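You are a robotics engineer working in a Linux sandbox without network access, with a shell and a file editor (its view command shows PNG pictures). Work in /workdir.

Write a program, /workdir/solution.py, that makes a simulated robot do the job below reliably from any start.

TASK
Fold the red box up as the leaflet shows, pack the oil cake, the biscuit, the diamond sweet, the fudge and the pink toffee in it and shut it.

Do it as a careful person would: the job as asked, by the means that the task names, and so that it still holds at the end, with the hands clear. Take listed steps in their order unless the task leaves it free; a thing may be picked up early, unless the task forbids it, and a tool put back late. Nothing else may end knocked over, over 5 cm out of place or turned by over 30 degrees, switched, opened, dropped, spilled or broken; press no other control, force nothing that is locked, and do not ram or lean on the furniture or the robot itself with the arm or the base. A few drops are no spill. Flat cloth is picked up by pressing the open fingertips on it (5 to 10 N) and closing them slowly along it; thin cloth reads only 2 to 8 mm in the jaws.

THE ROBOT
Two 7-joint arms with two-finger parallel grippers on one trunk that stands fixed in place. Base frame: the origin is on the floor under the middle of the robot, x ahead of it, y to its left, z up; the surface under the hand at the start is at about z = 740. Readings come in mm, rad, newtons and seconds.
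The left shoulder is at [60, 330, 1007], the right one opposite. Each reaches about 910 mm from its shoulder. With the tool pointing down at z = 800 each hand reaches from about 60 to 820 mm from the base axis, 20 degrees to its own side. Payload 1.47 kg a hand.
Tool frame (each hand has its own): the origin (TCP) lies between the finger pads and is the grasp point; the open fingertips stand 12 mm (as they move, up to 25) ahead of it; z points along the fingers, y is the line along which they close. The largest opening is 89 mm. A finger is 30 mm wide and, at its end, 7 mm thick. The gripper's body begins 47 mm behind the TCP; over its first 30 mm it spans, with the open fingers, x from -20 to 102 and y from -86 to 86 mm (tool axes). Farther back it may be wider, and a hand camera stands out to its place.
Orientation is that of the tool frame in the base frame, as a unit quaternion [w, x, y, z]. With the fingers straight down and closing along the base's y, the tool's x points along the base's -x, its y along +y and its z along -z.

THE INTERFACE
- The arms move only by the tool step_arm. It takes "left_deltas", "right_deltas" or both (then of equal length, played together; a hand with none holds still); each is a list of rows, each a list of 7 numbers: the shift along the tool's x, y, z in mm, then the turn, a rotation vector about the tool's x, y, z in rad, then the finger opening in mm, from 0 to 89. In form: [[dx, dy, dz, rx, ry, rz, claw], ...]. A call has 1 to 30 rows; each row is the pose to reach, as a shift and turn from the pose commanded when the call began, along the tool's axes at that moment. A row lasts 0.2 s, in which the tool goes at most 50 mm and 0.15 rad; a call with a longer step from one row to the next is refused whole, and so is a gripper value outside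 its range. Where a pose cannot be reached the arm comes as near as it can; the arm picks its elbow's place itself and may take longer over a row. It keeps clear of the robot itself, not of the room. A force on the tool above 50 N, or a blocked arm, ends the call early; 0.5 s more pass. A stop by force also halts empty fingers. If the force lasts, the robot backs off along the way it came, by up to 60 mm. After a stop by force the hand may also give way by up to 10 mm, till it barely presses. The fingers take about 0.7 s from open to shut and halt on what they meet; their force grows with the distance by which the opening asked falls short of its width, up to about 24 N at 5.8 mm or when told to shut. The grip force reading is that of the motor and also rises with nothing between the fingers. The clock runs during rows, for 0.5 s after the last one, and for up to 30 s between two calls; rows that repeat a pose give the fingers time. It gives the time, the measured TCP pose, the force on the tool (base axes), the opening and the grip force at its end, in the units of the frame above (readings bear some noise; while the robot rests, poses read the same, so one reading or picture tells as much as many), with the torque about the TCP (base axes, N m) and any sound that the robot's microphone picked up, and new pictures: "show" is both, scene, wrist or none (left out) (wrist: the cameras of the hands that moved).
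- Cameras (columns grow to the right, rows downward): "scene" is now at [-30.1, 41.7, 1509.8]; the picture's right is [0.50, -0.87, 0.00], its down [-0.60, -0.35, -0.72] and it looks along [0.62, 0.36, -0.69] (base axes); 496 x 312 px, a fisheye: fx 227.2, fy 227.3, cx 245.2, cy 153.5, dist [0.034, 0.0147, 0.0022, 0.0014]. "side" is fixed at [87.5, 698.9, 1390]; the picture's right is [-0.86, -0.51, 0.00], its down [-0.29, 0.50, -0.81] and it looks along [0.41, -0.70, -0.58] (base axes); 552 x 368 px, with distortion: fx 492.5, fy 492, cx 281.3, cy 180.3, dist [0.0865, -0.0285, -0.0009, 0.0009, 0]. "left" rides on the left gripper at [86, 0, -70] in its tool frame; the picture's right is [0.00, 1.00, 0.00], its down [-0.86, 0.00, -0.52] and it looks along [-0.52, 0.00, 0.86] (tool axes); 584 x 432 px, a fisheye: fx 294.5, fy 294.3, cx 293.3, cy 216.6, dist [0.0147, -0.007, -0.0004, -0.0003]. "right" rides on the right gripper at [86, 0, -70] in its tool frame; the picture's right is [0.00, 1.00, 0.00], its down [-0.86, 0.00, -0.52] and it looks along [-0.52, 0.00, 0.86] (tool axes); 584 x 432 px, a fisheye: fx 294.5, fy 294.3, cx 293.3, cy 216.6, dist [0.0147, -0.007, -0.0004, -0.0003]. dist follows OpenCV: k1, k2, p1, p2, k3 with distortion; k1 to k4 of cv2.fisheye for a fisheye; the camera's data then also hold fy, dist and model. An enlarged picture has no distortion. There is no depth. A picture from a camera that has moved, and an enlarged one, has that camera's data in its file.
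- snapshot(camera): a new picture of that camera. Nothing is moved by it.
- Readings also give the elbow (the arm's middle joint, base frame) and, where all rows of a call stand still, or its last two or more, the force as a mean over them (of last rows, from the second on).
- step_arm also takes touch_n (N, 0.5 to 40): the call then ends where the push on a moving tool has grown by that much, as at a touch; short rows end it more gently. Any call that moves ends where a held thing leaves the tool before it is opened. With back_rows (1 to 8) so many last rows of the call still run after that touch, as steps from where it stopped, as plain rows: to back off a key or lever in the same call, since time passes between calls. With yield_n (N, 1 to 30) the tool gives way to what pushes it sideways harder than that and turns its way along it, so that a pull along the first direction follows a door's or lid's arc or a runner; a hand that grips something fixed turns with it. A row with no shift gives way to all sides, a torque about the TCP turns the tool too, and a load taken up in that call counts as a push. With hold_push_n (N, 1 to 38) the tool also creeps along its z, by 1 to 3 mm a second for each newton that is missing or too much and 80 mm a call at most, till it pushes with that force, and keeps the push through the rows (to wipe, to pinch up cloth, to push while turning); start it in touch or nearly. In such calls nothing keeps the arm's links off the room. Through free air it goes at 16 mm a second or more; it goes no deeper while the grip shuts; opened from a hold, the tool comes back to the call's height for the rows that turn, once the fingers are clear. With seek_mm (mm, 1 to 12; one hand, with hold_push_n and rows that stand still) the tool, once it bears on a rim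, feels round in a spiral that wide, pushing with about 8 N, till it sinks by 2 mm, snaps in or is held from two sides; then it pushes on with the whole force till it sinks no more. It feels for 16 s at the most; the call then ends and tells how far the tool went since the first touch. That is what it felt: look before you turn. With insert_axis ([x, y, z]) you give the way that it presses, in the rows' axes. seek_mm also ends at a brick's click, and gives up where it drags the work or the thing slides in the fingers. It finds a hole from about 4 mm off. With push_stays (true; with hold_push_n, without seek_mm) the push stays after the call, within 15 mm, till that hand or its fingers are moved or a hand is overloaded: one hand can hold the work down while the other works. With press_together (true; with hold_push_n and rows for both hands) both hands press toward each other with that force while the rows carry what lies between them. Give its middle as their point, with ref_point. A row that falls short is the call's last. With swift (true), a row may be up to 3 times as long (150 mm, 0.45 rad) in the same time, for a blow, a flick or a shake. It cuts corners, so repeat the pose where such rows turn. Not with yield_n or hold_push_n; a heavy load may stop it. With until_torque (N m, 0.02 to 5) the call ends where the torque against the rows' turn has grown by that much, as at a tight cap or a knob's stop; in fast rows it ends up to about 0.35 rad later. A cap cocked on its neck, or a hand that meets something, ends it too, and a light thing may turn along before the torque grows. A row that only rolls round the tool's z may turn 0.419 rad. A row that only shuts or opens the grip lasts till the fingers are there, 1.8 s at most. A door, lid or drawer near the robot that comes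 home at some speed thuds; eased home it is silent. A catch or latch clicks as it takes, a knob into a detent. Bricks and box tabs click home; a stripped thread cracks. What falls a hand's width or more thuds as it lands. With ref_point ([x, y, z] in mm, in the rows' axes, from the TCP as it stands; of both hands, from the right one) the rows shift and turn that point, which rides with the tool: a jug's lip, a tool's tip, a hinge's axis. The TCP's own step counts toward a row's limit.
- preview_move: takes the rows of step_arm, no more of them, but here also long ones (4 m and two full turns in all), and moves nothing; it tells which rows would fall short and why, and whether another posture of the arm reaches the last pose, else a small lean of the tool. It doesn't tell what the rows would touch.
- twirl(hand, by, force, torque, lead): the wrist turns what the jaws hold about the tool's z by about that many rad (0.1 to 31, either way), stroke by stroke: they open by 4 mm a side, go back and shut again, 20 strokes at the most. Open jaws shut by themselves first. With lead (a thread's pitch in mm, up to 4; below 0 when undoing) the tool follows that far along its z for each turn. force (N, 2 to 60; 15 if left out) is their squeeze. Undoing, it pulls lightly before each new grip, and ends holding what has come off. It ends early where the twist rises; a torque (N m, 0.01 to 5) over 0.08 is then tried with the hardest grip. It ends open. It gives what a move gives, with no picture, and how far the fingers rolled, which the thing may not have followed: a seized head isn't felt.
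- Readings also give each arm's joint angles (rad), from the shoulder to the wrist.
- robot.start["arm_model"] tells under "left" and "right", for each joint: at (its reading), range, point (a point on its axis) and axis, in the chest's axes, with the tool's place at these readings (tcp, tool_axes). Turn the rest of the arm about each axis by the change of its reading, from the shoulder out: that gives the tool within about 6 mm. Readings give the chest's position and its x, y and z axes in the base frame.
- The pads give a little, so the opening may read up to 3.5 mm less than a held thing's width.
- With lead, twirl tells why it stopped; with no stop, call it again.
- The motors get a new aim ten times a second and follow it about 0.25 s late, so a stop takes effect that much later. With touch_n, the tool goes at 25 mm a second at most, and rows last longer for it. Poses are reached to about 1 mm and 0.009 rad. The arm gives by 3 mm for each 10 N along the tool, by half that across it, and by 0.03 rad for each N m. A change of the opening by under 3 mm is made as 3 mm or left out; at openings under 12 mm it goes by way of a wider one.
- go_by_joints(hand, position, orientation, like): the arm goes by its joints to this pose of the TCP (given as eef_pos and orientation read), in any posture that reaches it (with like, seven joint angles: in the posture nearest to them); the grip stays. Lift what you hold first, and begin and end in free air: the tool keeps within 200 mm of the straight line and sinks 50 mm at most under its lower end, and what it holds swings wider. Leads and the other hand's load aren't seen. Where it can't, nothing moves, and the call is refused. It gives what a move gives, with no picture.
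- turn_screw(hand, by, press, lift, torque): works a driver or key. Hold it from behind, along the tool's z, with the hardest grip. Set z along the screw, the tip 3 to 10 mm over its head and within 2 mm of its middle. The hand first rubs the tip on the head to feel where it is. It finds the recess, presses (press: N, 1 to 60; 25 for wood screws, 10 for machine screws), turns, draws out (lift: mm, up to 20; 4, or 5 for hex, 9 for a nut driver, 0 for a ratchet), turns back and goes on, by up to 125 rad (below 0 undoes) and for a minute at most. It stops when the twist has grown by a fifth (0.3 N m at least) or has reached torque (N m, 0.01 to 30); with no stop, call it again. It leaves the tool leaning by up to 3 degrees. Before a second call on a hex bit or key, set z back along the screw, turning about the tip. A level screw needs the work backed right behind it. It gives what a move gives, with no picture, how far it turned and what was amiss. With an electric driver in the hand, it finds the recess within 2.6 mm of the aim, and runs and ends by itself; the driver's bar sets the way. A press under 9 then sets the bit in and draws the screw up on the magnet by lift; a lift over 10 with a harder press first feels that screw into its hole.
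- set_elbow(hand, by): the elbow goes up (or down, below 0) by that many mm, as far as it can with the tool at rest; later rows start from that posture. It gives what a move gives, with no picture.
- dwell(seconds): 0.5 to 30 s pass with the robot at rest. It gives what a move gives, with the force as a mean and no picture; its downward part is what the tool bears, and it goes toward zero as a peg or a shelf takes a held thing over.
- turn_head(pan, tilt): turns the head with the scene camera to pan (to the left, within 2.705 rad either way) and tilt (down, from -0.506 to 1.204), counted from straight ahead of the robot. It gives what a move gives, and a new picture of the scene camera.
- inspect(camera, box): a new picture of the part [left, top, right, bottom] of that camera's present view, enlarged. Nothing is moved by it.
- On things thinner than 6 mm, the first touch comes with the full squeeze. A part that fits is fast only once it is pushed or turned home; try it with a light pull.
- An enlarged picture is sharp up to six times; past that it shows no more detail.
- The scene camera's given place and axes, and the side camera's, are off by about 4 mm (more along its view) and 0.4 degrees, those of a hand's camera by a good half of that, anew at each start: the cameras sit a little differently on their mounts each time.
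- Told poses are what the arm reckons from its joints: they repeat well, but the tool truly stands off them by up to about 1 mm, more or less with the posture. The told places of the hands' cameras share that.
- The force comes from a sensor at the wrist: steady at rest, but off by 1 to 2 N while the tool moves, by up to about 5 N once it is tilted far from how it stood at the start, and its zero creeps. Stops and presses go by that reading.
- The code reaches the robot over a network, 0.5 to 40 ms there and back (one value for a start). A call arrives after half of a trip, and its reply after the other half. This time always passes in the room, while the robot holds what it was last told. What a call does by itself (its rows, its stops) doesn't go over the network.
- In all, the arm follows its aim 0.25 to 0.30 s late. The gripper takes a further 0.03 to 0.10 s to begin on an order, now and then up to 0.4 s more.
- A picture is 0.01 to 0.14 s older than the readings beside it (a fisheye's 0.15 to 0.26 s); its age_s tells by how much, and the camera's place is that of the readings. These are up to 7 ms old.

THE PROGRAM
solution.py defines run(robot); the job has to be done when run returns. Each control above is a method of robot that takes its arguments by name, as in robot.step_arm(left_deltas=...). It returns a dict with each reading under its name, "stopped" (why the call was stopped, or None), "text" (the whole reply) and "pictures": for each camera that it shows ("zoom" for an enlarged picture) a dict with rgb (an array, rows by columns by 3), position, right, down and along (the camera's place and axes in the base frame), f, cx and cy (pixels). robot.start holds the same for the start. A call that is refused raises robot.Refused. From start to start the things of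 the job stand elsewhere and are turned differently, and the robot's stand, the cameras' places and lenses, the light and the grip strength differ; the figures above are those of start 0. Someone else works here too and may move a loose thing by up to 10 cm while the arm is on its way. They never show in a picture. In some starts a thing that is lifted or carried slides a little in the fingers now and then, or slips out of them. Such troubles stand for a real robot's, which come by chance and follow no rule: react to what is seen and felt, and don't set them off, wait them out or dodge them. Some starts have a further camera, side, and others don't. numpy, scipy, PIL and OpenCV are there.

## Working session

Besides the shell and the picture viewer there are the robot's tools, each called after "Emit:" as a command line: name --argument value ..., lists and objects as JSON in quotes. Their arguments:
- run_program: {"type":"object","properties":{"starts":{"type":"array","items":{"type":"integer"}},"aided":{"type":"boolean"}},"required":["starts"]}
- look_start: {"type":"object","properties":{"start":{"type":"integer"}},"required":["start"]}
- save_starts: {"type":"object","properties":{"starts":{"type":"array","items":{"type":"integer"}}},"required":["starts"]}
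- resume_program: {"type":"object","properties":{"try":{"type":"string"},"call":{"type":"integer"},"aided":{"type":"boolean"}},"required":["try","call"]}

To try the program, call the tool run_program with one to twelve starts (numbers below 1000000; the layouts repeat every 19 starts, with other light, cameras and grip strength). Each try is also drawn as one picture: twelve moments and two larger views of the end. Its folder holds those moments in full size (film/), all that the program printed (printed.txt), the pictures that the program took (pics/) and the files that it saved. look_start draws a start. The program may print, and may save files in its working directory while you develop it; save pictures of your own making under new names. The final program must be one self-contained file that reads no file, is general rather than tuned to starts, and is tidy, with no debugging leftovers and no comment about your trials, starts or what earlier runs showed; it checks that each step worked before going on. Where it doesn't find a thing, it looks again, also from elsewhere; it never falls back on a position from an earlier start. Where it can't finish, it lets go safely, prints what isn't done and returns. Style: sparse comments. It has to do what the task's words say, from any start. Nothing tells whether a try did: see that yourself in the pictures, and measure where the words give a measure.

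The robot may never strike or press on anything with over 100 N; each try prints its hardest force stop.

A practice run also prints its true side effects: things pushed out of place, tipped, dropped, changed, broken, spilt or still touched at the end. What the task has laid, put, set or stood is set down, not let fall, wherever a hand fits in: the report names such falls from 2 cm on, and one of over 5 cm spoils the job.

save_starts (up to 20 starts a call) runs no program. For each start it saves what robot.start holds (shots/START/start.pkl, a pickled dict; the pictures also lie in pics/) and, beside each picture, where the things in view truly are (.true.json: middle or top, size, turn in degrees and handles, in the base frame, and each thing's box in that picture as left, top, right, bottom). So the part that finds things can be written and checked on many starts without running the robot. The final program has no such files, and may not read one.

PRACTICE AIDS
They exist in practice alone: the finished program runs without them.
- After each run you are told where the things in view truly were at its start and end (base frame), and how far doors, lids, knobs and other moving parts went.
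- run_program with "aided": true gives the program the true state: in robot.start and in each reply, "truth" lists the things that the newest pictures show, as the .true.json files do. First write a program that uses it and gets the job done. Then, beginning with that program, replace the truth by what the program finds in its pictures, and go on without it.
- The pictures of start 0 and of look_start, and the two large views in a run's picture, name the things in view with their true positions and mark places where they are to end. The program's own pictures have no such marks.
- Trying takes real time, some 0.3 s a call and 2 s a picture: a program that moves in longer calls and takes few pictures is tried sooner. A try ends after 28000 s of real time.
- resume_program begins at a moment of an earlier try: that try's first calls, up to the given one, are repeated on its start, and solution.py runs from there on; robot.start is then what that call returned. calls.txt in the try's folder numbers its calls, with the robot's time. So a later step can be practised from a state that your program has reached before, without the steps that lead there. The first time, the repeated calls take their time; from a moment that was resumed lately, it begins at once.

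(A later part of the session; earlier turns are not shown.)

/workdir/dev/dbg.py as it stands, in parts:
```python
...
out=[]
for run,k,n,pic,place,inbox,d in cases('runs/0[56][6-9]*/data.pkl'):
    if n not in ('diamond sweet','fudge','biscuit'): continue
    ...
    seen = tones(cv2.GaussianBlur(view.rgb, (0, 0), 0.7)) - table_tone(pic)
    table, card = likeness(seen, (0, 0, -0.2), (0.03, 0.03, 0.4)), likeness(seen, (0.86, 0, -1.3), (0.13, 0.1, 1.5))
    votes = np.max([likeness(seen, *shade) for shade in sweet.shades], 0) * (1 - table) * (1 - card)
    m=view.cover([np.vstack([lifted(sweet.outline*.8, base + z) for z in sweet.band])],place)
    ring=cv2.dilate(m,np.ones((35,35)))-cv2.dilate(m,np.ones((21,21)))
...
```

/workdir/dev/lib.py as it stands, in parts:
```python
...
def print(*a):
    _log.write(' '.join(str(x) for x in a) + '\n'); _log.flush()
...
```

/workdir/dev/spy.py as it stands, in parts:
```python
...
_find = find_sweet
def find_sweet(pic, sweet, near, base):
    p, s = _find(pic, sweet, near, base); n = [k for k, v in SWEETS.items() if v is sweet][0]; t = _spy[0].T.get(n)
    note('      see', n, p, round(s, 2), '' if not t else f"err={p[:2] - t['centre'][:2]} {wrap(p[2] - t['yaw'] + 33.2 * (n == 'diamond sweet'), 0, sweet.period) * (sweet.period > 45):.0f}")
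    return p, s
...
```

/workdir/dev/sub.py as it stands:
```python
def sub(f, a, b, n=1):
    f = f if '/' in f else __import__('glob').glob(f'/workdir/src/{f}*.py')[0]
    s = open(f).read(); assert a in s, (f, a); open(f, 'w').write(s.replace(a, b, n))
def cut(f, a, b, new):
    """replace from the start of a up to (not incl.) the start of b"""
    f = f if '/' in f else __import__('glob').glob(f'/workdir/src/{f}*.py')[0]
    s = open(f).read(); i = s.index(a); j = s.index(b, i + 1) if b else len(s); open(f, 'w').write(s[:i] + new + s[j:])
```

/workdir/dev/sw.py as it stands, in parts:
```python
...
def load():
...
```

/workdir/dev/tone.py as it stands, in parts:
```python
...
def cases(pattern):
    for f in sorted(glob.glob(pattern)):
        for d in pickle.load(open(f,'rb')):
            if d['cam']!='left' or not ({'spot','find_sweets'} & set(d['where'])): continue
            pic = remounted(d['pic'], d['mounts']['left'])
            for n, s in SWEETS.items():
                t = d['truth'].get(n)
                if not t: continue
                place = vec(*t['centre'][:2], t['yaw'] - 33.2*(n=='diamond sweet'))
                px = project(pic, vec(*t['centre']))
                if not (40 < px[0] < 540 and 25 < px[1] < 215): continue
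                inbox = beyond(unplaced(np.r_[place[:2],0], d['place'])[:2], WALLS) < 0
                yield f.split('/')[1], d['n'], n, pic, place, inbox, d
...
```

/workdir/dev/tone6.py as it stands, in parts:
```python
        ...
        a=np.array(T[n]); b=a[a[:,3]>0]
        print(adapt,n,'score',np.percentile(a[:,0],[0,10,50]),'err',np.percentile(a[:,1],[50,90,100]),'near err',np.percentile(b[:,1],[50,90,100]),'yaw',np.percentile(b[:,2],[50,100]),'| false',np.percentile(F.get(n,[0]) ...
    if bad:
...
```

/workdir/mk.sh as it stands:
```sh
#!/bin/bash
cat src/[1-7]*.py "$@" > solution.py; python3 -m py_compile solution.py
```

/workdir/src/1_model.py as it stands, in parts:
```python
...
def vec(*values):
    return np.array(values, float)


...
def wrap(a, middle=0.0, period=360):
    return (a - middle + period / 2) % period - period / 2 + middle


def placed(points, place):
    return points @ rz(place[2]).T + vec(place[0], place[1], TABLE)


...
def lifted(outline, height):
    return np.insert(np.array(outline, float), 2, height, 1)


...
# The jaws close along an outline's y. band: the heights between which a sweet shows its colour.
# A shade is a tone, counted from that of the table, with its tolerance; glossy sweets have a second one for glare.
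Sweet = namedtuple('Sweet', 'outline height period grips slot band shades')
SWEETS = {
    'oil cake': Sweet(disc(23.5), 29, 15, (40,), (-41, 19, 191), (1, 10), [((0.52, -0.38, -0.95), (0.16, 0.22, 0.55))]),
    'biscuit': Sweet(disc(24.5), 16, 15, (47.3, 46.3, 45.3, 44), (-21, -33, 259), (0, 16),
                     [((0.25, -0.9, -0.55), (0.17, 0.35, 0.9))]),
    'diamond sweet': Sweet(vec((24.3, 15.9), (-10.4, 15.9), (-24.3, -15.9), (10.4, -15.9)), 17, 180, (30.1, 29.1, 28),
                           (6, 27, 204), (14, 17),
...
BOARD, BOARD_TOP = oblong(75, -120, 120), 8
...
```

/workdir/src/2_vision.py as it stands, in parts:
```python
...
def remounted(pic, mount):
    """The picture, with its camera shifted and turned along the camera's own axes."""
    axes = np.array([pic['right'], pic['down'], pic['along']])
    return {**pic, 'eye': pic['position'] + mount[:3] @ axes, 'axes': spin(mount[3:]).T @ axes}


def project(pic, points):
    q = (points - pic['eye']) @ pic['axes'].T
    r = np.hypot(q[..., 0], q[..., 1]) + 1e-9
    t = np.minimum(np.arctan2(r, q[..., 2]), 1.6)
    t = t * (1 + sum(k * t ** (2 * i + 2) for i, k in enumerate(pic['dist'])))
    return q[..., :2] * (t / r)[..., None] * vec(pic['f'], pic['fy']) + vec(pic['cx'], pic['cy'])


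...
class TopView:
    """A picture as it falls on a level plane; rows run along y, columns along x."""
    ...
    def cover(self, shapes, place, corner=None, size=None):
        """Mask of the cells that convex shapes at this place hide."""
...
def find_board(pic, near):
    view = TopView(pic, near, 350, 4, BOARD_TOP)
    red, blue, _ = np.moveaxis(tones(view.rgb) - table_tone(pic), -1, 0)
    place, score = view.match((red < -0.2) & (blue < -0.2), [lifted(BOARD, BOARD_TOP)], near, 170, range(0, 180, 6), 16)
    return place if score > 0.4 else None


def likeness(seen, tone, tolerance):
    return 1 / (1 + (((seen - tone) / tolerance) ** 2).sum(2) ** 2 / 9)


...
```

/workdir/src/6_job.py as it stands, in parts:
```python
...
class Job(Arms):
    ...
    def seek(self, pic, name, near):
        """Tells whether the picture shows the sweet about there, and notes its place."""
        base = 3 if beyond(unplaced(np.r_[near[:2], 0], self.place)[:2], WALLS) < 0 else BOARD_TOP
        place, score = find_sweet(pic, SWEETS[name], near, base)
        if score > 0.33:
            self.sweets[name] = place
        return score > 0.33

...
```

View /workdir/v/a.png

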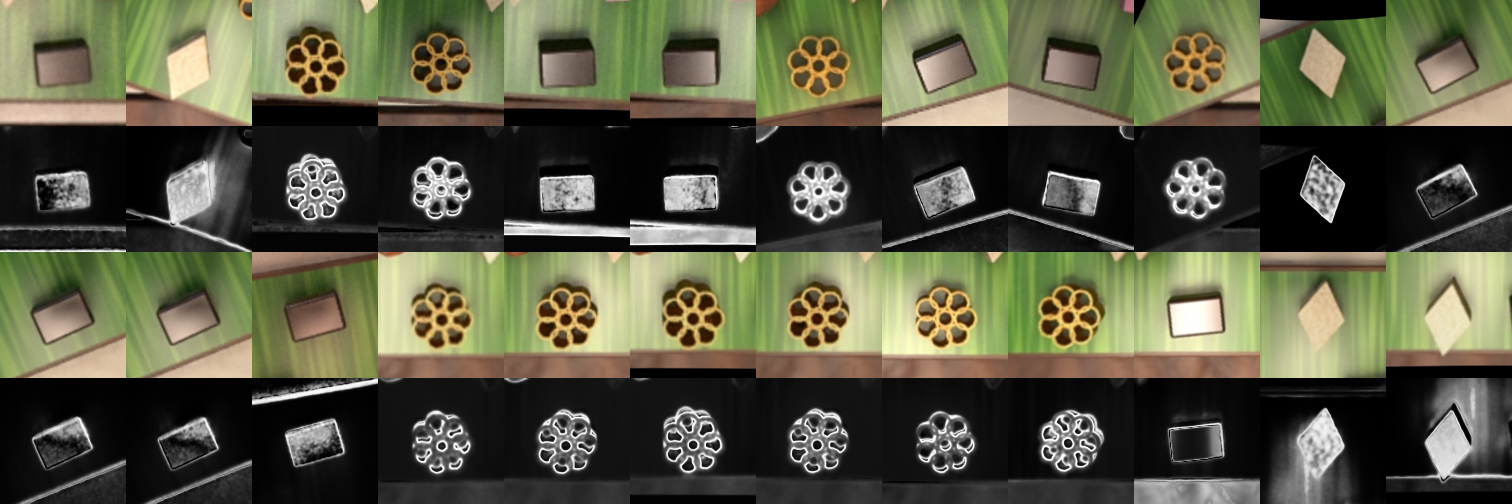

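```bash
cd /workdir; cat > /tmp/p.py <<'E'
import sys; sys.path.insert(0,'dev')
from sub import *
sub('2', "def find_sweet(pic, sweet, near, base):", "def find_sweet(pic, sweet, near, base, board):")
sub('2', """        table, card = likeness(seen, (0, 0, -0.2), (0.03, 0.03, 0.4)), likeness(seen, (0.86, 0, -1.3), (0.13, 0.1, 1.5))
        votes = np.max([likeness(seen, *shade) for shade in sweet.shades], 0) * (1 - table) * (1 - card)
""", """        table = likeness(seen, (0, 0, -0.2), (0.03, 0.03, 0.4)) * (1 - view.cover([lifted(BOARD, BOARD_TOP)], board))
        card = likeness(seen, (0.86, 0, -1.3), (0.13, 0.1, 1.5))
        leaf = np.clip((-0.07 - seen[..., :2].max(2)) / 0.03, 0, 1)
        votes = np.max([likeness(seen, *shade) for shade in sweet.shades], 0) * (1 - table) * (1 - card) * (1 - leaf)
""")
sub('6', "find_sweet(pic, SWEETS[name], near, base)", "find_sweet(pic, SWEETS[name], near, base, self.board)")
sub('1', "[((0.25, -0.9, -0.55), (0.17, 0.35, 0.9))]),", "[((0.25, -0.9, -0.55), (0.17, 0.35, 0.9)), ((0.13, -0.48, -0.3), (0.1, 0.14, 0.7))]),")
sub('1', "glossy sweets have a second one for glare.", "a second one stands for glare.")
E
python3 /tmp/p.py
sed -i 's/def find_sweet(pic, sweet, near, base):/def find_sweet(pic, sweet, near, base, board):/; s/_find(pic, sweet, near, base)/_find(pic, sweet, near, base, board)/' dev/spy.py
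cat > dev/tone7.py <<'E'
import sys; sys.path.insert(0,'dev')
from tone import *
import os
if not os.path.exists('/tmp/cases.pkl'):
    C=list(cases('runs/0[56][6-9]*/data.pkl')); B={}; FC=[]
    for f in sorted(glob.glob('runs/0[56][6-9]*/data.pkl')):
        run=f.split('/')[1]; D=pickle.load(open(f,'rb'))
        for d in D:
            if d['cam']=='left' and 'find_sweets' in d['where']:
                b=find_board(remounted(d['pic'], d['mounts']['left']),vec(560,150))
                if b is not None: B[run]=b; print(run,b,[(k,v['centre'],v['yaw']) for k,v in d['all'].items() if 'leaf' in k and 'let' not in k or 'board' in k or 'tray' in k])
        for d in D:
            if d['cam']!='left' or not d['folds'].get('back') or run not in B: continue
            pic = remounted(d['pic'], d['mounts']['left'])
            c=placed(vec(0,0,0),d['place']); px=project(pic,c)
            if not (60<px[0]<520 and 30<px[1]<220): continue
            for n,sw in SWEETS.items():
                t=d['all'].get(n)
                if t and np.linalg.norm(np.subtract(t['centre'][:2],c[:2]))>230: FC.append((run,d['n'],n,pic,c,t['centre']))
    pickle.dump(([c[:-1] for c in C if c[0] in B],B,FC),open('/tmp/cases.pkl','wb'))
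C,B,FC=pickle.load(open('/tmp/cases.pkl','rb'))
T={};F={};bad=[]
def tile(pic,place,s,p,txt):
    view = TopView(pic, place, 50, .8, 18); a=np.uint8(view.rgb)[...,::-1].copy()
    c,_=cv2.findContours(np.uint8(view.cover([lifted(s.outline,18)],p)),0,1); cv2.drawContours(a,c,-1,(255,0,0),1)
    cv2.putText(a,txt,(1,10),0,.3,(0,255,255)); bad.append(a)
for run,k,n,pic,place,inbox in C:
    s=SWEETS[n]; p,o=find_sweet(pic,s,place,3 if inbox else 8,B[run]); e=np.linalg.norm(p[:2]-place[:2])
    near=np.linalg.norm(pic['eye'][:2]-place[:2])<115
    T.setdefault(n,[]).append((o,e,abs(wrap(p[2]-place[2],0,s.period))*(s.period>45),near))
    if e>5 or o<.38: tile(pic,place,s,p,f'{run[9:]} {k} {o:.2f} e{e:.0f}')
for run,k,n,pic,c,t in FC:
    p,o=find_sweet(pic,SWEETS[n],c,3,B[run])
    if np.linalg.norm(p[:2]-t[:2])>30:
        F.setdefault(n,[]).append(o)
        if o>.3: tile(pic,p,SWEETS[n],p,f'F {n[:4]} {run[9:]} {k} {o:.2f}')
for n in SWEETS:
    a=np.array(T[n]); b=a[a[:,3]>0]
    print(n,len(a),'score',np.percentile(a[:,0],[0,5,10,50]),'err',np.percentile(a[:,1],[50,90,100]),'near err',np.percentile(b[:,1],[50,90,100]),'yaw',np.percentile(b[:,2],[50,100]),'| false',np.percentile(F.get(n,[0]),[50,90,100]))
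if bad:
    bad=bad[:30]; bad+=[bad[0]*0]*(-len(bad)%10)
    cv2.imwrite('v/a.png',np.vstack([np.hstack(bad[i:i+10]) for i in range(0,len(bad),10)]))
E
python3 dev/tone7.py
```

```text
057_start1 [578. 208. 102.] [('leaf-lined board', [569.0, 212.0, 744.0], 102.0)]
058_start0 [498. 224.  90.] [('leaf-lined board', [504.0, 234.0, 744.0], -90.0)]
058_start7 [538.  64. 114.] [('leaf-lined board', [533.0, 63.0, 744.0], 109.0)]
059_start3 [606. 104. 120.] [('leaf-lined board', [605.0, 102.0, 744.0], 118.0)]
059_start6 [470. 152.  96.] [('leaf-lined board', [473.0, 154.0, 744.0], -87.0)]
059_start8 [646.  96.  72.] [('leaf-lined board', [645.0, 98.0, 744.0], -104.0)]
059_start9 [526. 104.  78.] [('leaf-lined board', [532.0, 106.0, 744.0], -101.0)]
068_start10 [674. 136.  96.] [('leaf-lined board', [676.0, 135.0, 744.0], 92.0)]
068_start12 [494.  84.  72.] [('leaf-lined board', [476.0, 92.0, 744.0], -106.0)]
068_start13 [510. 192.  66.] [('leaf-lined board', [510.0, 195.0, 744.0], 68.0)]
068_start15 [538. 120. 108.] [('leaf-lined board', [525.0, 119.0, 744.0], -73.0)]
068_start18 [486. 144.  72.] [('leaf-lined board', [485.0, 144.0, 744.0], -112.0)]
068_start2 [506.  72.  72.] [('leaf-lined board', [500.0, 68.0, 744.0], 80.0)]
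068_start5 [574. 216.  90.] [('leaf-lined board', [583.0, 222.0, 744.0], -90.0)]
oil cake 107 score [0.5  0.53 0.55 0.65] err [1.26 2.47 3.62] near err [1.26 2.43 3.05] yaw [0. 0.] | false [0.06 0.07 0.07]
biscuit 118 score [0.44 0.47 0.5  0.59] err [1.26 1.7  3.62] near err [1.26 1.7  2.83] yaw [0. 0.] | false [0.13 0.16 0.17]
diamond sweet 129 score [0.44 0.63 0.69 0.84] err [1.26 2.56 6.45] near err [1.17 2.23 3.94] yaw [0.8 4.8] | false [0.17 0.28 0.4 ]
fudge 129 score [0.19 0.54 0.57 0.69] err [  1.65   3.59 121.96] near err [  1.44   2.41 121.96] yaw [ 3. 87.] | false [0.16 0.26 0.31]
pink toffee 131 score [0.48 0.65 0.69 0.78] err [1.6  2.43 3.22] near err [1.55 2.26 2.53] yaw [2. 7.] | false [0.02 0.05 0.14]
```

View /workdir/v/a.png

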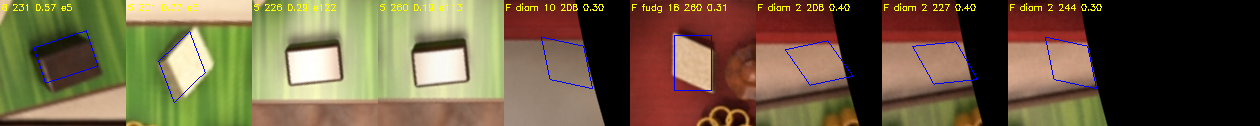

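```bash
cd /workdir; sed -i 's/score > 0.33/score > 0.41/' src/6_job.py; ./mk.sh dev/spy.py; timeout 300 python3 dev/mock.py 0 | tail -3
```

```text
real 3
0 390 {}
```

Emit:
run_program --starts '[192,199,198,195,190,191,193,194,196,197,201,204]' --aided true

```text
start 192: the program ran to its end; ended at 632 s after 302 calls; force stops 0; side effects: none; picture: runs/069_start192/film.png
truly, at the start (base frame, mm): red box middle [536.0, -229.0, 741.0], turned -166.0 degrees; oil cake middle [587.0, 89.0, 762.0], turned 80.0 degrees; red box inside top [536.0, -231.0, 743.0], turned -166.0 degrees; biscuit middle [535.0, 25.0, 756.0], turned 80.0 degrees; diamond sweet middle [507.0, 103.0, 756.0], turned 88.0 degrees; fudge middle [454.0, 39.0, 758.0], turned 164.0 degrees; pink toffee middle [426.0, 117.0, 757.0], turned 73.0 degrees; cotton wick middle [445.0, 252.0, 757.0], turned 90.0 degrees; cotton wick middle [495.0, 252.0, 757.0], turned 90.0 degrees; cotton wick middle [395.0, 252.0, 757.0], turned 90.0 degrees; cotton wick middle [545.0, 252.0, 757.0], turned 90.0 degrees; cotton wick middle [345.0, 252.0, 757.0], turned 90.0 degrees; oil cup middle [496.0, 324.0, 751.0], turned 90.0 degrees; oil cup middle [392.0, 324.0, 751.0], turned 90.0 degrees; red box right front ear middle [407.0, -150.0, 741.0], turned to -0.0 degrees (shut 90.0, open 0.0); leaf-lined board middle [500.0, 68.0, 744.0], turned 80.0 degrees
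truly, at the end (base frame, mm): red box middle [451.0, -156.0, 741.0], turned -180.0 degrees; oil cake middle [492.0, -172.0, 757.0], turned -177.0 degrees; red box inside top [451.0, -157.0, 743.0], turned -180.0 degrees; biscuit middle [471.0, -120.0, 751.0], turned -111.0 degrees; diamond sweet middle [444.0, -182.0, 751.0], turned -122.0 degrees; fudge middle [410.0, -126.0, 753.0], turned 179.0 degrees; pink toffee middle [408.0, -120.0, 772.0], turned 158.0 degrees; red box wall top middle [450.0, -77.0, 792.0], turned to 86.6 degrees (shut 90.0, open 0.0); red box right front ear middle [398.0, -78.0, 767.0], turned to 89.6 degrees (shut 90.0, open 0.0); red box inner wall middle [450.0, -81.0, 767.0], turned to 92.6 degrees (shut 90.0, open 0.0); red box front wall middle [450.0, -74.0, 767.0], turned to 89.4 degrees (shut 90.0, open 0.0); red box right side middle [369.0, -156.0, 767.0], turned to 89.1 degrees (shut 90.0, open 0.0); red box left front ear middle [503.0, -77.0, 767.0], turned to 89.6 degrees (shut 90.0, open 0.0); red box right back ear middle [397.0, -237.0, 767.0], turned to 85.0 degrees (shut 90.0, open 0.0); red box left side middle [532.0, -155.0, 767.0], turned to 89.3 degrees (shut 90.0, open 0.0); red box right lid wing middle [375.0, -327.0, 838.0], turned to 93.3 degrees (shut 90.0, open 0.0)
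truly, parts that move: red box right front ear turns from 90 (shut) to 0 (open) degrees: -0 at the start, -27.9 to 147.7 on the way, 89.6 at the end; red box right side turns from 90 (shut) to 0 (open) degrees: -0 at the start, -0 to 146.6 on the way, 89.1 at the end; red box front wall turns from 90 (shut) to 0 (open) degrees: -0 at the start, -0 to 90.6 on the way, 89.4 at the end; red box wall top turns from 90 (shut) to 0 (open) degrees: -0 at the start, -0 to 88.6 on the way, 86.6 at the end; red box inner wall turns from 90 (shut) to 0 (open) degrees: 0 at the start, 0 to 109.7 on the way, 92.6 at the end; red box right lid wing turns from 90 (shut) to 0 (open) degrees: 0 at the start, -0.1 to 157 on the way, 93.3 at the end; red box right back ear turns from 90 (shut) to 0 (open) degrees: 0 at the start, -27.9 to 151 on the way, 85 at the end; red box back wall turns from 90 (shut) to 0 (open) degrees: -0 at the start, -0 to 38.9 on the way, 38.9 at the end
Gave up: a move was stopped (out of reach). Not done: pack the pink toffee, shut the box

start 199: the program ran to its end; ended at 717 s after 321 calls; force stops 0; side effects: none; picture: runs/069_start199/film.png
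truly, at the start (base frame, mm): red box middle [417.0, -116.0, 741.0], turned -110.0 degrees; oil cake middle [445.0, 86.0, 762.0], turned -101.0 degrees; red box inside top [419.0, -116.0, 743.0], turned -110.0 degrees; biscuit middle [499.0, 149.0, 756.0], turned -101.0 degrees; diamond sweet middle [525.0, 70.0, 756.0], turned -93.0 degrees; fudge middle [579.0, 133.0, 758.0], turned -17.0 degrees; pink toffee middle [606.0, 55.0, 757.0], turned -108.0 degrees; red box back wall middle [517.0, -152.0, 741.0], turned to -0.0 degrees (shut 90.0, open 0.0); red box right side middle [381.0, -216.0, 741.0], turned to -0.0 degrees (shut 90.0, open 0.0); red box left side middle [453.0, -15.0, 741.0], turned to -0.0 degrees (shut 90.0, open 0.0); red box right back ear middle [481.0, -252.0, 741.0], turned to 0.0 degrees (shut 90.0, open 0.0); red box left back ear middle [553.0, -52.0, 741.0], turned to 0.0 degrees (shut 90.0, open 0.0); red box front wall middle [317.0, -79.0, 741.0], turned to -0.0 degrees (shut 90.0, open 0.0); red box wall top middle [290.0, -69.0, 741.0], turned to -0.0 degrees (shut 90.0, open 0.0); red box right front ear middle [280.0, -179.0, 741.0], turned to -0.0 degrees (shut 90.0, open 0.0); red box left front ear middle [352.0, 21.0, 741.0], turned to -0.0 degrees (shut 90.0, open 0.0)
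truly, at the end (base frame, mm): red box middle [452.0, -129.0, 741.0], turned 180.0 degrees; oil cake middle [494.0, -147.0, 757.0], turned 0.0 degrees; red box inside top [452.0, -131.0, 743.0], turned 180.0 degrees; biscuit middle [473.0, -94.0, 751.0], turned 67.0 degrees; diamond sweet middle [445.0, -155.0, 751.0], turned 57.0 degrees; fudge middle [413.0, -98.0, 753.0], turned -2.0 degrees; pink toffee middle [405.0, -156.0, 752.0], turned 0.0 degrees; red box lid middle [452.0, -136.0, 789.0], turned to 94.0 degrees (shut 90.0, open 0.0); red box right lid wing middle [376.0, -133.0, 769.0], turned to 93.4 degrees (shut 90.0, open 0.0); red box right side middle [370.0, -129.0, 767.0], turned to 89.6 degrees (shut 90.0, open 0.0); red box right back ear middle [398.0, -207.0, 767.0], turned to 89.5 degrees (shut 90.0, open 0.0); red box back wall middle [451.0, -212.0, 767.0], turned to 88.1 degrees (shut 90.0, open 0.0); red box wall top middle [452.0, -51.0, 792.0], turned to 84.6 degrees (shut 90.0, open 0.0); red box right front ear middle [399.0, -51.0, 767.0], turned to 89.6 degrees (shut 90.0, open 0.0); red box lid flap middle [452.0, -59.0, 766.0], turned to 85.9 degrees (shut 90.0, open 0.0); red box inner wall middle [452.0, -54.0, 767.0], turned to 94.5 degrees (shut 90.0, open 0.0)
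truly, parts that move: red box back wall turns from 90 (shut) to 0 (open) degrees: -0 at the start, -0 to 90.5 on the way, 88.1 at the end; red box right side turns from 90 (shut) to 0 (open) degrees: -0 at the start, -0 to 148.6 on the way, 89.6 at the end; red box left side turns from 90 (shut) to 0 (open) degrees: -0 at the start, -0 to 147.6 on the way, 89.7 at the end; red box right back ear turns from 90 (shut) to 0 (open) degrees: 0 at the start, -35.7 to 152.4 on the way, 89.5 at the end; red box left back ear turns from 90 (shut) to 0 (open) degrees: 0 at the start, -31 to 151.4 on the way, 89.5 at the end; red box front wall turns from 90 (shut) to 0 (open) degrees: -0 at the start, -0 to 90.6 on the way, 89.4 at the end; red box wall top turns from 90 (shut) to 0 (open) degrees: -0 at the start, -0 to 86.4 on the way, 84.6 at the end; red box right front ear turns from 90 (shut) to 0 (open) degrees: -0 at the start, -35.8 to 148.5 on the way, 89.6 at the end

start 198: the program ran to its end; ended at 694 s after 317 calls; force stops 0; side effects: none; picture: runs/069_start198/film.png
truly, at the start (base frame, mm): red box middle [477.0, -192.0, 741.0], turned -124.0 degrees; oil cake middle [556.0, 83.0, 762.0], turned -104.0 degrees; red box inside top [479.0, -193.0, 743.0], turned -124.0 degrees; biscuit middle [614.0, 143.0, 756.0], turned -104.0 degrees; diamond sweet middle [636.0, 63.0, 756.0], turned -96.0 degrees; fudge middle [693.0, 123.0, 758.0], turned -20.0 degrees; pink toffee middle [715.0, 43.0, 757.0], turned -111.0 degrees; cotton wick middle [395.0, 252.0, 757.0], turned 90.0 degrees; cotton wick middle [445.0, 252.0, 757.0], turned 90.0 degrees; cotton wick middle [495.0, 252.0, 757.0], turned 90.0 degrees; oil cup middle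 [442.0, 324.0, 751.0], turned 90.0 degrees; cotton wick middle [545.0, 252.0, 757.0], turned 90.0 degrees; red box front wall middle [389.0, -132.0, 741.0], turned to -0.0 degrees (shut 90.0, open 0.0); red box right side middle [417.0, -280.0, 741.0], turned to -0.0 degrees (shut 90.0, open 0.0); red box wall top middle [366.0, -116.0, 741.0], turned to -0.0 degrees (shut 90.0, open 0.0); red box right front ear middle [329.0, -220.0, 741.0], turned to -0.0 degrees (shut 90.0, open 0.0)
truly, at the end (base frame, mm): red box middle [449.0, -131.0, 741.0], turned -180.0 degrees; oil cake middle [490.0, -151.0, 757.0], turned -3.0 degrees; red box inside top [449.0, -133.0, 743.0], turned -180.0 degrees; biscuit middle [469.0, -98.0, 751.0], turned 65.0 degrees; diamond sweet middle [442.0, -159.0, 751.0], turned 57.0 degrees; fudge middle [412.0, -102.0, 753.0], turned -2.0 degrees; pink toffee middle [403.0, -160.0, 752.0], turned -90.0 degrees; red box lid middle [449.0, -138.0, 789.0], turned to 93.9 degrees (shut 90.0, open 0.0); red box right lid wing middle [373.0, -136.0, 770.0], turned to 94.3 degrees (shut 90.0, open 0.0); red box right side middle [367.0, -132.0, 767.0], turned to 89.5 degrees (shut 90.0, open 0.0); red box right back ear middle [395.0, -210.0, 767.0], turned to 89.6 degrees (shut 90.0, open 0.0); red box back wall middle [449.0, -214.0, 767.0], turned to 87.7 degrees (shut 90.0, open 0.0); red box wall top middle [449.0, -53.0, 792.0], turned to 87.1 degrees (shut 90.0, open 0.0); red box right front ear middle [396.0, -53.0, 767.0], turned to 89.6 degrees (shut 90.0, open 0.0); red box lid flap middle [449.0, -61.0, 767.0], turned to 85.9 degrees (shut 90.0, open 0.0); red box inner wall middle [449.0, -57.0, 767.0], turned to 92.1 degrees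 (shut 90.0, open 0.0)
truly, parts that move: red box front wall turns from 90 (shut) to 0 (open) degrees: -0 at the start, -0 to 90.6 on the way, 89.4 at the end; red box right side turns from 90 (shut) to 0 (open) degrees: -0 at the start, -0 to 148.2 on the way, 89.5 at the end; red box wall top turns from 90 (shut) to 0 (open) degrees: -0 at the start, -0 to 89.4 on the way, 87.1 at the end; red box right front ear turns from 90 (shut) to 0 (open) degrees: -0 at the start, -34 to 149.3 on the way, 89.6 at the end; red box inner wall turns from 90 (shut) to 0 (open) degrees: 0 at the start, 0 to 109.5 on the way, 92.1 at the end; red box left side turns from 90 (shut) to 0 (open) degrees: -0 at the start, -0 to 146.7 on the way, 89.5 at the end; red box left front ear turns from 90 (shut) to 0 (open) degrees: -0 at the start, -27.9 to 150.9 on the way, 89.6 at the end; red box back wall turns from 90 (shut) to 0 (open) degrees: -0 at the start, -0 to 90.5 on the way, 87.7 at the end

start 195: the program ran to its end; ended at 713 s after 331 calls; force stops 0; side effects: none; picture: runs/069_start195/film.png
truly, at the start (base frame, mm): red box middle [357.0, -36.0, 741.0], turned -169.0 degrees; oil cake middle [502.0, 185.0, 762.0], turned -90.0 degrees; red box inside top [357.0, -38.0, 743.0], turned -169.0 degrees; biscuit middle [542.0, 257.0, 756.0], turned -90.0 degrees; diamond sweet middle [584.0, 186.0, 756.0], turned -82.0 degrees; fudge middle [624.0, 258.0, 758.0], turned -6.0 degrees; pink toffee middle [666.0, 186.0, 757.0], turned -97.0 degrees; red box left side middle [461.0, -16.0, 741.0], turned to -0.0 degrees (shut 90.0, open 0.0); cotton wick middle [445.0, 352.0, 757.0], turned 90.0 degrees; red box left back ear middle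 [481.0, -120.0, 741.0], turned to 0.0 degrees (shut 90.0, open 0.0); cotton wick middle [495.0, 352.0, 757.0], turned 90.0 degrees; oil cup middle [496.0, 424.0, 751.0], turned 90.0 degrees; cotton wick middle [395.0, 352.0, 757.0], turned 90.0 degrees; cotton wick middle [545.0, 352.0, 757.0], turned 90.0 degrees; oil cup middle [392.0, 424.0, 751.0], turned 90.0 degrees; red box back wall middle [377.0, -141.0, 741.0], turned to -0.0 degrees (shut 90.0, open 0.0)
truly, at the end (base frame, mm): red box middle [451.0, -134.0, 741.0], turned -180.0 degrees; oil cake middle [494.0, -154.0, 757.0], turned 12.0 degrees; red box inside top [451.0, -135.0, 743.0], turned -180.0 degrees; biscuit middle [472.0, -101.0, 751.0], turned 80.0 degrees; diamond sweet middle [444.0, -163.0, 751.0], turned 58.0 degrees; fudge middle [416.0, -106.0, 753.0], turned -2.0 degrees; pink toffee middle [404.0, -164.0, 752.0], turned 1.0 degrees; red box lid middle [451.0, -140.0, 790.0], turned to 93.2 degrees (shut 90.0, open 0.0); red box right lid wing middle [376.0, -138.0, 771.0], turned to 94.0 degrees (shut 90.0, open 0.0); red box right side middle [370.0, -134.0, 767.0], turned to 89.4 degrees (shut 90.0, open 0.0); red box right back ear middle [398.0, -213.0, 767.0], turned to 89.5 degrees (shut 90.0, open 0.0); red box back wall middle [452.0, -216.0, 767.0], turned to 88.0 degrees (shut 90.0, open 0.0); red box wall top middle [451.0, -55.0, 792.0], turned to 88.5 degrees (shut 90.0, open 0.0); red box right front ear middle [398.0, -56.0, 767.0], turned to 89.6 degrees (shut 90.0, open 0.0); red box lid flap middle [451.0, -63.0, 768.0], turned to 86.6 degrees (shut 90.0, open 0.0); red box inner wall middle [451.0, -59.0, 767.0], turned to 90.7 degrees (shut 90.0, open 0.0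)
truly, parts that move: red box left side turns from 90 (shut) to 0 (open) degrees: -0 at the start, -0 to 148.9 on the way, 89.3 at the end; red box left back ear turns from 90 (shut) to 0 (open) degrees: 0 at the start, -36.7 to 150.6 on the way, 89.5 at the end; red box back wall turns from 90 (shut) to 0 (open) degrees: -0 at the start, -0.1 to 90.5 on the way, 88 at the end; red box left front ear turns from 90 (shut) to 0 (open) degrees: -0 at the start, -36.8 to 148.6 on the way, 89.6 at the end; red box left lid wing turns from 90 (shut) to 0 (open) degrees: 0 at the start, -0.2 to 164.3 on the way, 97.5 at the end; red box front wall turns from 90 (shut) to 0 (open) degrees: -0 at the start, -0 to 90.7 on the way, 89.4 at the end; red box lid turns from 90 (shut) to 0 (open) degrees: 0 at the start, -1 to 93.2 on the way, 93.2 at the end; red box wall top turns from 90 (shut) to 0 (open) degrees: -0 at the start, -0 to 91.2 on the way, 88.5 at the end

start 190: the program ran to its end; ended at 468 s after 257 calls; force stops 3, the hardest at 50 N; side effects: none; picture: runs/069_start190/film.png
truly, at the start (base frame, mm): red box middle [463.0, -102.0, 741.0], turned 172.0 degrees; oil cake middle [423.0, 190.0, 762.0], turned -88.0 degrees; red box inside top [462.0, -103.0, 743.0], turned 172.0 degrees; biscuit middle [462.0, 263.0, 756.0], turned -88.0 degrees; diamond sweet middle [505.0, 193.0, 756.0], turned -80.0 degrees; fudge middle [544.0, 266.0, 758.0], turned -4.0 degrees; pink toffee middle [587.0, 195.0, 757.0], turned -95.0 degrees; red box right side middle [357.0, -87.0, 741.0], turned to -0.0 degrees (shut 90.0, open 0.0); red box back wall middle [448.0, -208.0, 741.0], turned to -0.0 degrees (shut 90.0, open 0.0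); red box front wall middle [477.0, 4.0, 741.0], turned to -0.0 degrees (shut 90.0, open 0.0); red box left side middle [568.0, -116.0, 741.0], turned to -0.0 degrees (shut 90.0, open 0.0); red box right back ear middle [343.0, -193.0, 741.0], turned to 0.0 degrees (shut 90.0, open 0.0); red box wall top middle [481.0, 32.0, 741.0], turned to 0.0 degrees (shut 90.0, open 0.0); red box right front ear middle [372.0, 19.0, 741.0], turned to -0.0 degrees (shut 90.0, open 0.0); red box left back ear middle [554.0, -221.0, 741.0], turned to 0.0 degrees (shut 90.0, open 0.0); red box left front ear middle [583.0, -10.0, 741.0], turned to -0.0 degrees (shut 90.0, open 0.0)
truly, at the end (base frame, mm): red box middle [597.0, -288.0, 741.0], turned -180.0 degrees; oil cake middle [421.0, 197.0, 762.0], turned -90.0 degrees; red box inside top [597.0, -289.0, 743.0], turned -180.0 degrees; biscuit middle [462.0, 269.0, 756.0], turned -90.0 degrees; diamond sweet middle [503.0, 198.0, 756.0], turned -82.0 degrees; fudge middle [544.0, 270.0, 758.0], turned -6.0 degrees; pink toffee middle [585.0, 198.0, 757.0], turned -97.0 degrees; red box inner wall middle [596.0, -131.0, 760.0], turned to 38.7 degrees (shut 90.0, open 0.0); red box right front ear middle [507.0, -181.0, 766.0], turned to 6.2 degrees (shut 90.0, open 0.0); red box right back ear middle [531.0, -370.0, 776.0], turned to 81.6 degrees (shut 90.0, open 0.0); red box left back ear middle [652.0, -369.0, 768.0], turned to 82.4 degrees (shut 90.0, open 0.0); leaflet middle [788.0, -122.0, 873.0], turned -93.0 degrees; red box wall top middle [596.0, -152.0, 743.0], turned to 4.2 degrees (shut 90.0, open 0.0); red box left front ear middle [650.0, -205.0, 768.0], turned to 81.7 degrees (shut 90.0, open 0.0); red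 box lid middle [598.0, -496.0, 743.0], turned to 0.6 degrees (shut 90.0, open 0.0); red box front wall middle [596.0, -181.0, 742.0], turned to 0.8 degrees (shut 90.0, open 0.0)
truly, parts that move: red box right side turns from 90 (shut) to 0 (open) degrees: -0 at the start, -0 to 153.7 on the way, 66.2 at the end; red box back wall turns from 90 (shut) to 0 (open) degrees: -0 at the start, -0.1 to 6.2 on the way, 0.2 at the end; red box front wall turns from 90 (shut) to 0 (open) degrees: -0 at the start, -1.2 to 6.7 on the way, 0.8 at the end; red box left side turns from 90 (shut) to 0 (open) degrees: -0 at the start, -0 to 147.5 on the way, 86.4 at the end; red box right back ear turns from 90 (shut) to 0 (open) degrees: 0 at the start, -55.2 to 153.7 on the way, 81.6 at the end; red box wall top turns from 90 (shut) to 0 (open) degrees: 0 at the start, 0 to 9.5 on the way, 4.2 at the end; red box right front ear turns from 90 (shut) to 0 (open) degrees: -0 at the start, -55.2 to 9 on the way, 6.2 at the end; red box left back ear turns from 90 (shut) to 0 (open) degrees: 0 at the start, -30.9 to 151.2 on the way, 82.4 at the end
Gave up: could not lift the front flap. Not done: fold the tray, fold the lid, find the sweets, pack the oil cake, pack the biscuit, pack the diamond sweet, pack the fudge, pack the pink toffee, shut the box

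start 191: the program ran to its end; ended at 720 s after 340 calls; force stops 0; side effects: none; picture: runs/069_start191/film.png
truly, at the start (base frame, mm): red box middle [466.0, -104.0, 741.0], turned -91.0 degrees; oil cake middle [642.0, 264.0, 762.0], turned 102.0 degrees; red box inside top [468.0, -104.0, 743.0], turned -91.0 degrees; biscuit middle [617.0, 185.0, 756.0], turned 102.0 degrees; diamond sweet middle [562.0, 247.0, 756.0], turned 110.0 degrees; fudge middle [536.0, 168.0, 758.0], turned -174.0 degrees; pink toffee middle [481.0, 231.0, 757.0], turned 95.0 degrees; cotton wick middle [495.0, 352.0, 757.0], turned 90.0 degrees; cotton wick middle [445.0, 352.0, 757.0], turned 90.0 degrees; cotton wick middle [545.0, 352.0, 757.0], turned 90.0 degrees; cotton wick middle [395.0, 352.0, 757.0], turned 90.0 degrees; cotton wick middle [595.0, 352.0, 757.0], turned 90.0 degrees; oil cup middle [442.0, 424.0, 751.0], turned 90.0 degrees; oil cup middle [546.0, 424.0, 751.0], turned 90.0 degrees; red box left side middle [468.0, 3.0, 741.0], turned to -0.0 degrees (shut 90.0, open 0.0); red box front wall middle [359.0, -102.0, 741.0], turned to -0.0 degrees (shut 90.0, open 0.0)
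truly, at the end (base frame, mm): red box middle [452.0, -131.0, 741.0], turned -180.0 degrees; oil cake middle [495.0, -147.0, 757.0], turned -157.0 degrees; red box inside top [452.0, -133.0, 743.0], turned -180.0 degrees; biscuit middle [473.0, -95.0, 751.0], turned -89.0 degrees; diamond sweet middle [446.0, -156.0, 751.0], turned -123.0 degrees; fudge middle [415.0, -100.0, 753.0], turned -2.0 degrees; pink toffee middle [411.0, -136.0, 760.0], turned 173.0 degrees; red box wall top middle [452.0, -53.0, 792.0], turned to 86.8 degrees (shut 90.0, open 0.0); red box right side middle [370.0, -131.0, 767.0], turned to 89.1 degrees (shut 90.0, open 0.0); red box right front ear middle [399.0, -53.0, 767.0], turned to 89.6 degrees (shut 90.0, open 0.0); red box inner wall middle [452.0, -56.0, 767.0], turned to 92.3 degrees (shut 90.0, open 0.0); red box front wall middle [452.0, -49.0, 767.0], turned to 89.4 degrees (shut 90.0, open 0.0); red box right back ear middle [398.0, -212.0, 767.0], turned to 85.0 degrees (shut 90.0, open 0.0); red box left front ear middle [504.0, -53.0, 767.0], turned to 89.6 degrees (shut 90.0, open 0.0); red box right lid wing middle [376.0, -303.0, 837.0], turned to 93.1 degrees (shut 90.0, open 0.0); red box left side middle [534.0, -131.0, 767.0], turned to 89.1 degrees (shut 90.0, open 0.0)
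truly, parts that move: red box left side turns from 90 (shut) to 0 (open) degrees: -0 at the start, -0 to 148.6 on the way, 89.1 at the end; red box front wall turns from 90 (shut) to 0 (open) degrees: -0 at the start, -0 to 90.6 on the way, 89.4 at the end; red box back wall turns from 90 (shut) to 0 (open) degrees: -0 at the start, -0.1 to 38.6 on the way, 38.6 at the end; red box wall top turns from 90 (shut) to 0 (open) degrees: -0 at the start, -0 to 89.4 on the way, 86.8 at the end; red box left front ear turns from 90 (shut) to 0 (open) degrees: -0 at the start, -35.3 to 150 on the way, 89.6 at the end; red box right side turns from 90 (shut) to 0 (open) degrees: -0 at the start, -0 to 151.2 on the way, 89.1 at the end; red box left back ear turns from 90 (shut) to 0 (open) degrees: 0 at the start, -35.3 to 150.8 on the way, 84.9 at the end; red box inner wall turns from 90 (shut) to 0 (open) degrees: 0 at the start, 0 to 108.9 on the way, 92.3 at the end
Gave up: a move was stopped (out of reach). Not done: pack the pink toffee, shut the box

start 193: the program ran to its end; ended at 715 s after 327 calls; force stops 0; side effects: none; picture: runs/069_start193/film.png
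truly, at the start (base frame, mm): red box middle [387.0, -168.0, 741.0], turned -136.0 degrees; oil cake middle [661.0, 171.0, 762.0], turned 118.0 degrees; red box inside top [388.0, -169.0, 743.0], turned -136.0 degrees; biscuit middle [658.0, 88.0, 756.0], turned 118.0 degrees; diamond sweet middle [588.0, 133.0, 756.0], turned 126.0 degrees; fudge middle [586.0, 50.0, 758.0], turned -158.0 degrees; pink toffee middle [516.0, 94.0, 757.0], turned 111.0 degrees; red box back wall middle [461.0, -245.0, 741.0], turned to -0.0 degrees (shut 90.0, open 0.0); red box left back ear middle [537.0, -171.0, 741.0], turned to 0.0 degrees (shut 90.0, open 0.0); red box lid middle [531.0, -319.0, 741.0], turned to 0.0 degrees (shut 90.0, open 0.0); red box left lid wing middle [603.0, -254.0, 741.0], turned to 0.0 degrees (shut 90.0, open 0.0); red box left side middle [464.0, -94.0, 741.0], turned to -0.0 degrees (shut 90.0, open 0.0); red box right back ear middle [384.0, -319.0, 741.0], turned to 0.0 degrees (shut 90.0, open 0.0); red box right lid wing middle [464.0, -387.0, 741.0], turned to 0.0 degrees (shut 90.0, open 0.0); cotton wick middle [445.0, 252.0, 757.0], turned 90.0 degrees; cotton wick middle [395.0, 252.0, 757.0], turned 90.0 degrees
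truly, at the end (base frame, mm): red box middle [441.0, -142.0, 741.0], turned 180.0 degrees; oil cake middle [481.0, -159.0, 757.0], turned -141.0 degrees; red box inside top [441.0, -144.0, 743.0], turned 180.0 degrees; biscuit middle [462.0, -106.0, 751.0], turned -73.0 degrees; diamond sweet middle [435.0, -167.0, 751.0], turned -123.0 degrees; fudge middle [403.0, -112.0, 753.0], turned -2.0 degrees; pink toffee middle [395.0, -170.0, 752.0], turned 180.0 degrees; red box lid middle [441.0, -149.0, 792.0], turned to 92.4 degrees (shut 90.0, open 0.0); red box right lid wing middle [365.0, -145.0, 772.0], turned to 94.4 degrees (shut 90.0, open 0.0); red box right side middle [359.0, -142.0, 767.0], turned to 89.2 degrees (shut 90.0, open 0.0); red box right back ear middle [387.0, -220.0, 767.0], turned to 89.4 degrees (shut 90.0, open 0.0); red box back wall middle [441.0, -225.0, 767.0], turned to 87.5 degrees (shut 90.0, open 0.0); red box wall top middle [441.0, -63.0, 792.0], turned to 86.0 degrees (shut 90.0, open 0.0); red box right front ear middle [389.0, -63.0, 767.0], turned to 89.6 degrees (shut 90.0, open 0.0); red box lid flap middle [441.0, -72.0, 771.0], turned to 87.3 degrees (shut 90.0, open 0.0); red box inner wall middle [441.0, -67.0, 767.0], turned to 93.1 degrees (shut 90.0, open 0.0)
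truly, parts that move: red box back wall turns from 90 (shut) to 0 (open) degrees: -0 at the start, -0.1 to 90.5 on the way, 87.5 at the end; red box left back ear turns from 90 (shut) to 0 (open) degrees: 0 at the start, -37.7 to 150.2 on the way, 89.4 at the end; red box lid turns from 90 (shut) to 0 (open) degrees: 0 at the start, -0.8 to 92.4 on the way, 92.4 at the end; red box left lid wing turns from 90 (shut) to 0 (open) degrees: 0 at the start, 0 to 161.5 on the way, 95.8 at the end; red box left side turns from 90 (shut) to 0 (open) degrees: -0 at the start, -0 to 149.1 on the way, 89.1 at the end; red box right back ear turns from 90 (shut) to 0 (open) degrees: 0 at the start, -43.8 to 152.8 on the way, 89.4 at the end; red box right lid wing turns from 90 (shut) to 0 (open) degrees: 0 at the start, -0.5 to 159.2 on the way, 94.4 at the end; red box lid flap turns from 90 (shut) to 0 (open) degrees: 0 at the start, 0 to 113.6 on the way, 87.3 at the end

start 194: the program ran to its end; ended at 734 s after 343 calls; force stops 0; side effects: none; picture: runs/069_start194/film.png
truly, at the start (base frame, mm): red box middle [525.0, -219.0, 741.0], turned 162.0 degrees; oil cake middle [494.0, 45.0, 762.0], turned -95.0 degrees; red box inside top [525.0, -221.0, 743.0], turned 162.0 degrees; biscuit middle [541.0, 113.0, 756.0], turned -95.0 degrees; diamond sweet middle [576.0, 38.0, 756.0], turned -87.0 degrees; fudge middle [623.0, 106.0, 758.0], turned -11.0 degrees; pink toffee middle [657.0, 31.0, 757.0], turned -102.0 degrees; cotton wick middle [445.0, 252.0, 757.0], turned 90.0 degrees; cotton wick middle [395.0, 252.0, 757.0], turned 90.0 degrees; cotton wick middle [495.0, 252.0, 757.0], turned 90.0 degrees; cotton wick middle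 [545.0, 252.0, 757.0], turned 90.0 degrees; leaf-lined board middle [579.0, 74.0, 744.0], turned -95.0 degrees; oil cup middle [442.0, 324.0, 751.0], turned 90.0 degrees; red box right side middle [424.0, -186.0, 741.0], turned to -0.0 degrees (shut 90.0, open 0.0); cotton wick middle [595.0, 252.0, 757.0], turned 90.0 degrees; red box right front ear middle [458.0, -84.0, 741.0], turned to -0.0 degrees (shut 90.0, open 0.0)
truly, at the end (base frame, mm): red box middle [451.0, -142.0, 741.0], turned -180.0 degrees; red box inside top [451.0, -144.0, 743.0], turned -180.0 degrees; biscuit middle [471.0, -108.0, 751.0], turned 74.0 degrees; diamond sweet middle [444.0, -168.0, 751.0], turned 57.0 degrees; fudge middle [414.0, -111.0, 753.0], turned -2.0 degrees; pink toffee middle [405.0, -171.0, 752.0], turned 0.0 degrees; red box lid middle [451.0, -149.0, 790.0], turned to 93.2 degrees (shut 90.0, open 0.0); red box right lid wing middle [376.0, -147.0, 771.0], turned to 94.3 degrees (shut 90.0, open 0.0); red box right side middle [369.0, -142.0, 767.0], turned to 89.4 degrees (shut 90.0, open 0.0); red box right back ear middle [397.0, -221.0, 767.0], turned to 89.4 degrees (shut 90.0, open 0.0); red box back wall middle [451.0, -225.0, 767.0], turned to 87.5 degrees (shut 90.0, open 0.0); red box wall top middle [451.0, -64.0, 792.0], turned to 86.9 degrees (shut 90.0, open 0.0); red box right front ear middle [399.0, -64.0, 767.0], turned to 89.6 degrees (shut 90.0, open 0.0); red box lid flap middle [451.0, -72.0, 769.0], turned to 86.5 degrees (shut 90.0, open 0.0); red box inner wall middle [451.0, -68.0, 767.0], turned to 92.3 degrees (shut 90.0, open 0.0); red box left back ear middle [505.0, -221.0, 767.0], turned to 89.4 degrees (shut 90.0, open 0.0)
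truly, parts that move: red box right side turns from 90 (shut) to 0 (open) degrees: -0 at the start, -0 to 147.9 on the way, 89.4 at the end; red box right front ear turns from 90 (shut) to 0 (open) degrees: -0 at the start, -32.5 to 150.1 on the way, 89.6 at the end; red box front wall turns from 90 (shut) to 0 (open) degrees: -0 at the start, -0 to 90.6 on the way, 89.4 at the end; red box right back ear turns from 90 (shut) to 0 (open) degrees: 0 at the start, -32.4 to 154.2 on the way, 89.4 at the end; red box wall top turns from 90 (shut) to 0 (open) degrees: -0 at the start, -0 to 89.4 on the way, 86.9 at the end; red box back wall turns from 90 (shut) to 0 (open) degrees: -0 at the start, -0.1 to 90.5 on the way, 87.5 at the end; red box inner wall turns from 90 (shut) to 0 (open) degrees: 0 at the start, 0 to 109.5 on the way, 92.3 at the end; red box lid flap turns from 90 (shut) to 0 (open) degrees: 0 at the start, 0 to 113.7 on the way, 86.5 at the end

start 196: the program ran to its end; ended at 715 s after 328 calls; force stops 0; side effects: none; picture: runs/069_start196/film.png
truly, at the start (base frame, mm): red box middle [463.0, -124.0, 741.0], turned -152.0 degrees; oil cake middle [393.0, 113.0, 762.0], turned -87.0 degrees; red box inside top [464.0, -126.0, 743.0], turned -152.0 degrees; biscuit middle [430.0, 187.0, 756.0], turned -87.0 degrees; diamond sweet middle [475.0, 118.0, 756.0], turned -79.0 degrees; fudge middle [512.0, 192.0, 758.0], turned -3.0 degrees; pink toffee middle [557.0, 122.0, 757.0], turned -94.0 degrees; red box right side middle [369.0, -175.0, 741.0], turned to -0.0 degrees (shut 90.0, open 0.0); red box back wall middle [513.0, -219.0, 741.0], turned to -0.0 degrees (shut 90.0, open 0.0); red box front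 wall middle [413.0, -30.0, 741.0], turned to -0.0 degrees (shut 90.0, open 0.0); leaf-lined board middle [473.0, 154.0, 744.0], turned -87.0 degrees; red box left side middle [557.0, -74.0, 741.0], turned to -0.0 degrees (shut 90.0, open 0.0); red box right back ear middle [419.0, -268.0, 741.0], turned to 0.0 degrees (shut 90.0, open 0.0); red box right front ear middle [318.0, -80.0, 741.0], turned to -0.0 degrees (shut 90.0, open 0.0); red box wall top middle [399.0, -5.0, 741.0], turned to -0.0 degrees (shut 90.0, open 0.0); cotton wick middle [445.0, 302.0, 757.0], turned 90.0 degrees
truly, at the end (base frame, mm): red box middle [451.0, -132.0, 741.0], turned -180.0 degrees; oil cake middle [492.0, -151.0, 757.0], turned 15.0 degrees; red box inside top [451.0, -134.0, 743.0], turned -180.0 degrees; biscuit middle [471.0, -100.0, 751.0], turned 83.0 degrees; diamond sweet middle [443.0, -161.0, 751.0], turned 57.0 degrees; pink toffee middle [404.0, -163.0, 752.0], turned 1.0 degrees; red box lid middle [451.0, -139.0, 790.0], turned to 93.7 degrees (shut 90.0, open 0.0); red box right lid wing middle [375.0, -137.0, 771.0], turned to 93.0 degrees (shut 90.0, open 0.0); red box right side middle [369.0, -133.0, 767.0], turned to 89.5 degrees (shut 90.0, open 0.0); red box right back ear middle [398.0, -211.0, 767.0], turned to 89.4 degrees (shut 90.0, open 0.0); red box back wall middle [452.0, -215.0, 767.0], turned to 87.6 degrees (shut 90.0, open 0.0); red box wall top middle [451.0, -53.0, 792.0], turned to 87.8 degrees (shut 90.0, open 0.0); red box right front ear middle [398.0, -54.0, 767.0], turned to 89.6 degrees (shut 90.0, open 0.0); red box lid flap middle [451.0, -62.0, 768.0], turned to 86.1 degrees (shut 90.0, open 0.0); red box inner wall middle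 [451.0, -57.0, 767.0], turned to 91.4 degrees (shut 90.0, open 0.0); red box left back ear middle [505.0, -210.0, 767.0], turned to 89.4 degrees (shut 90.0, open 0.0)
truly, parts that move: red box right side turns from 90 (shut) to 0 (open) degrees: -0 at the start, -0 to 148.9 on the way, 89.5 at the end; red box back wall turns from 90 (shut) to 0 (open) degrees: -0 at the start, -0 to 90.5 on the way, 87.6 at the end; red box front wall turns from 90 (shut) to 0 (open) degrees: -0 at the start, -0 to 90.6 on the way, 89.4 at the end; red box left side turns from 90 (shut) to 0 (open) degrees: -0 at the start, -0 to 148.6 on the way, 89.1 at the end; red box right back ear turns from 90 (shut) to 0 (open) degrees: 0 at the start, -36.7 to 153.5 on the way, 89.4 at the end; red box right front ear turns from 90 (shut) to 0 (open) degrees: -0 at the start, -36.7 to 150.5 on the way, 89.6 at the end; red box wall top turns from 90 (shut) to 0 (open) degrees: -0 at the start, -0 to 90 on the way, 87.8 at the end; red box inner wall turns from 90 (shut) to 0 (open) degrees: 0 at the start, 0 to 108.9 on the way, 91.4 at the end

start 197: the program ran to its end; ended at 686 s after 306 calls; force stops 0; side effects: none; picture: runs/069_start197/film.png
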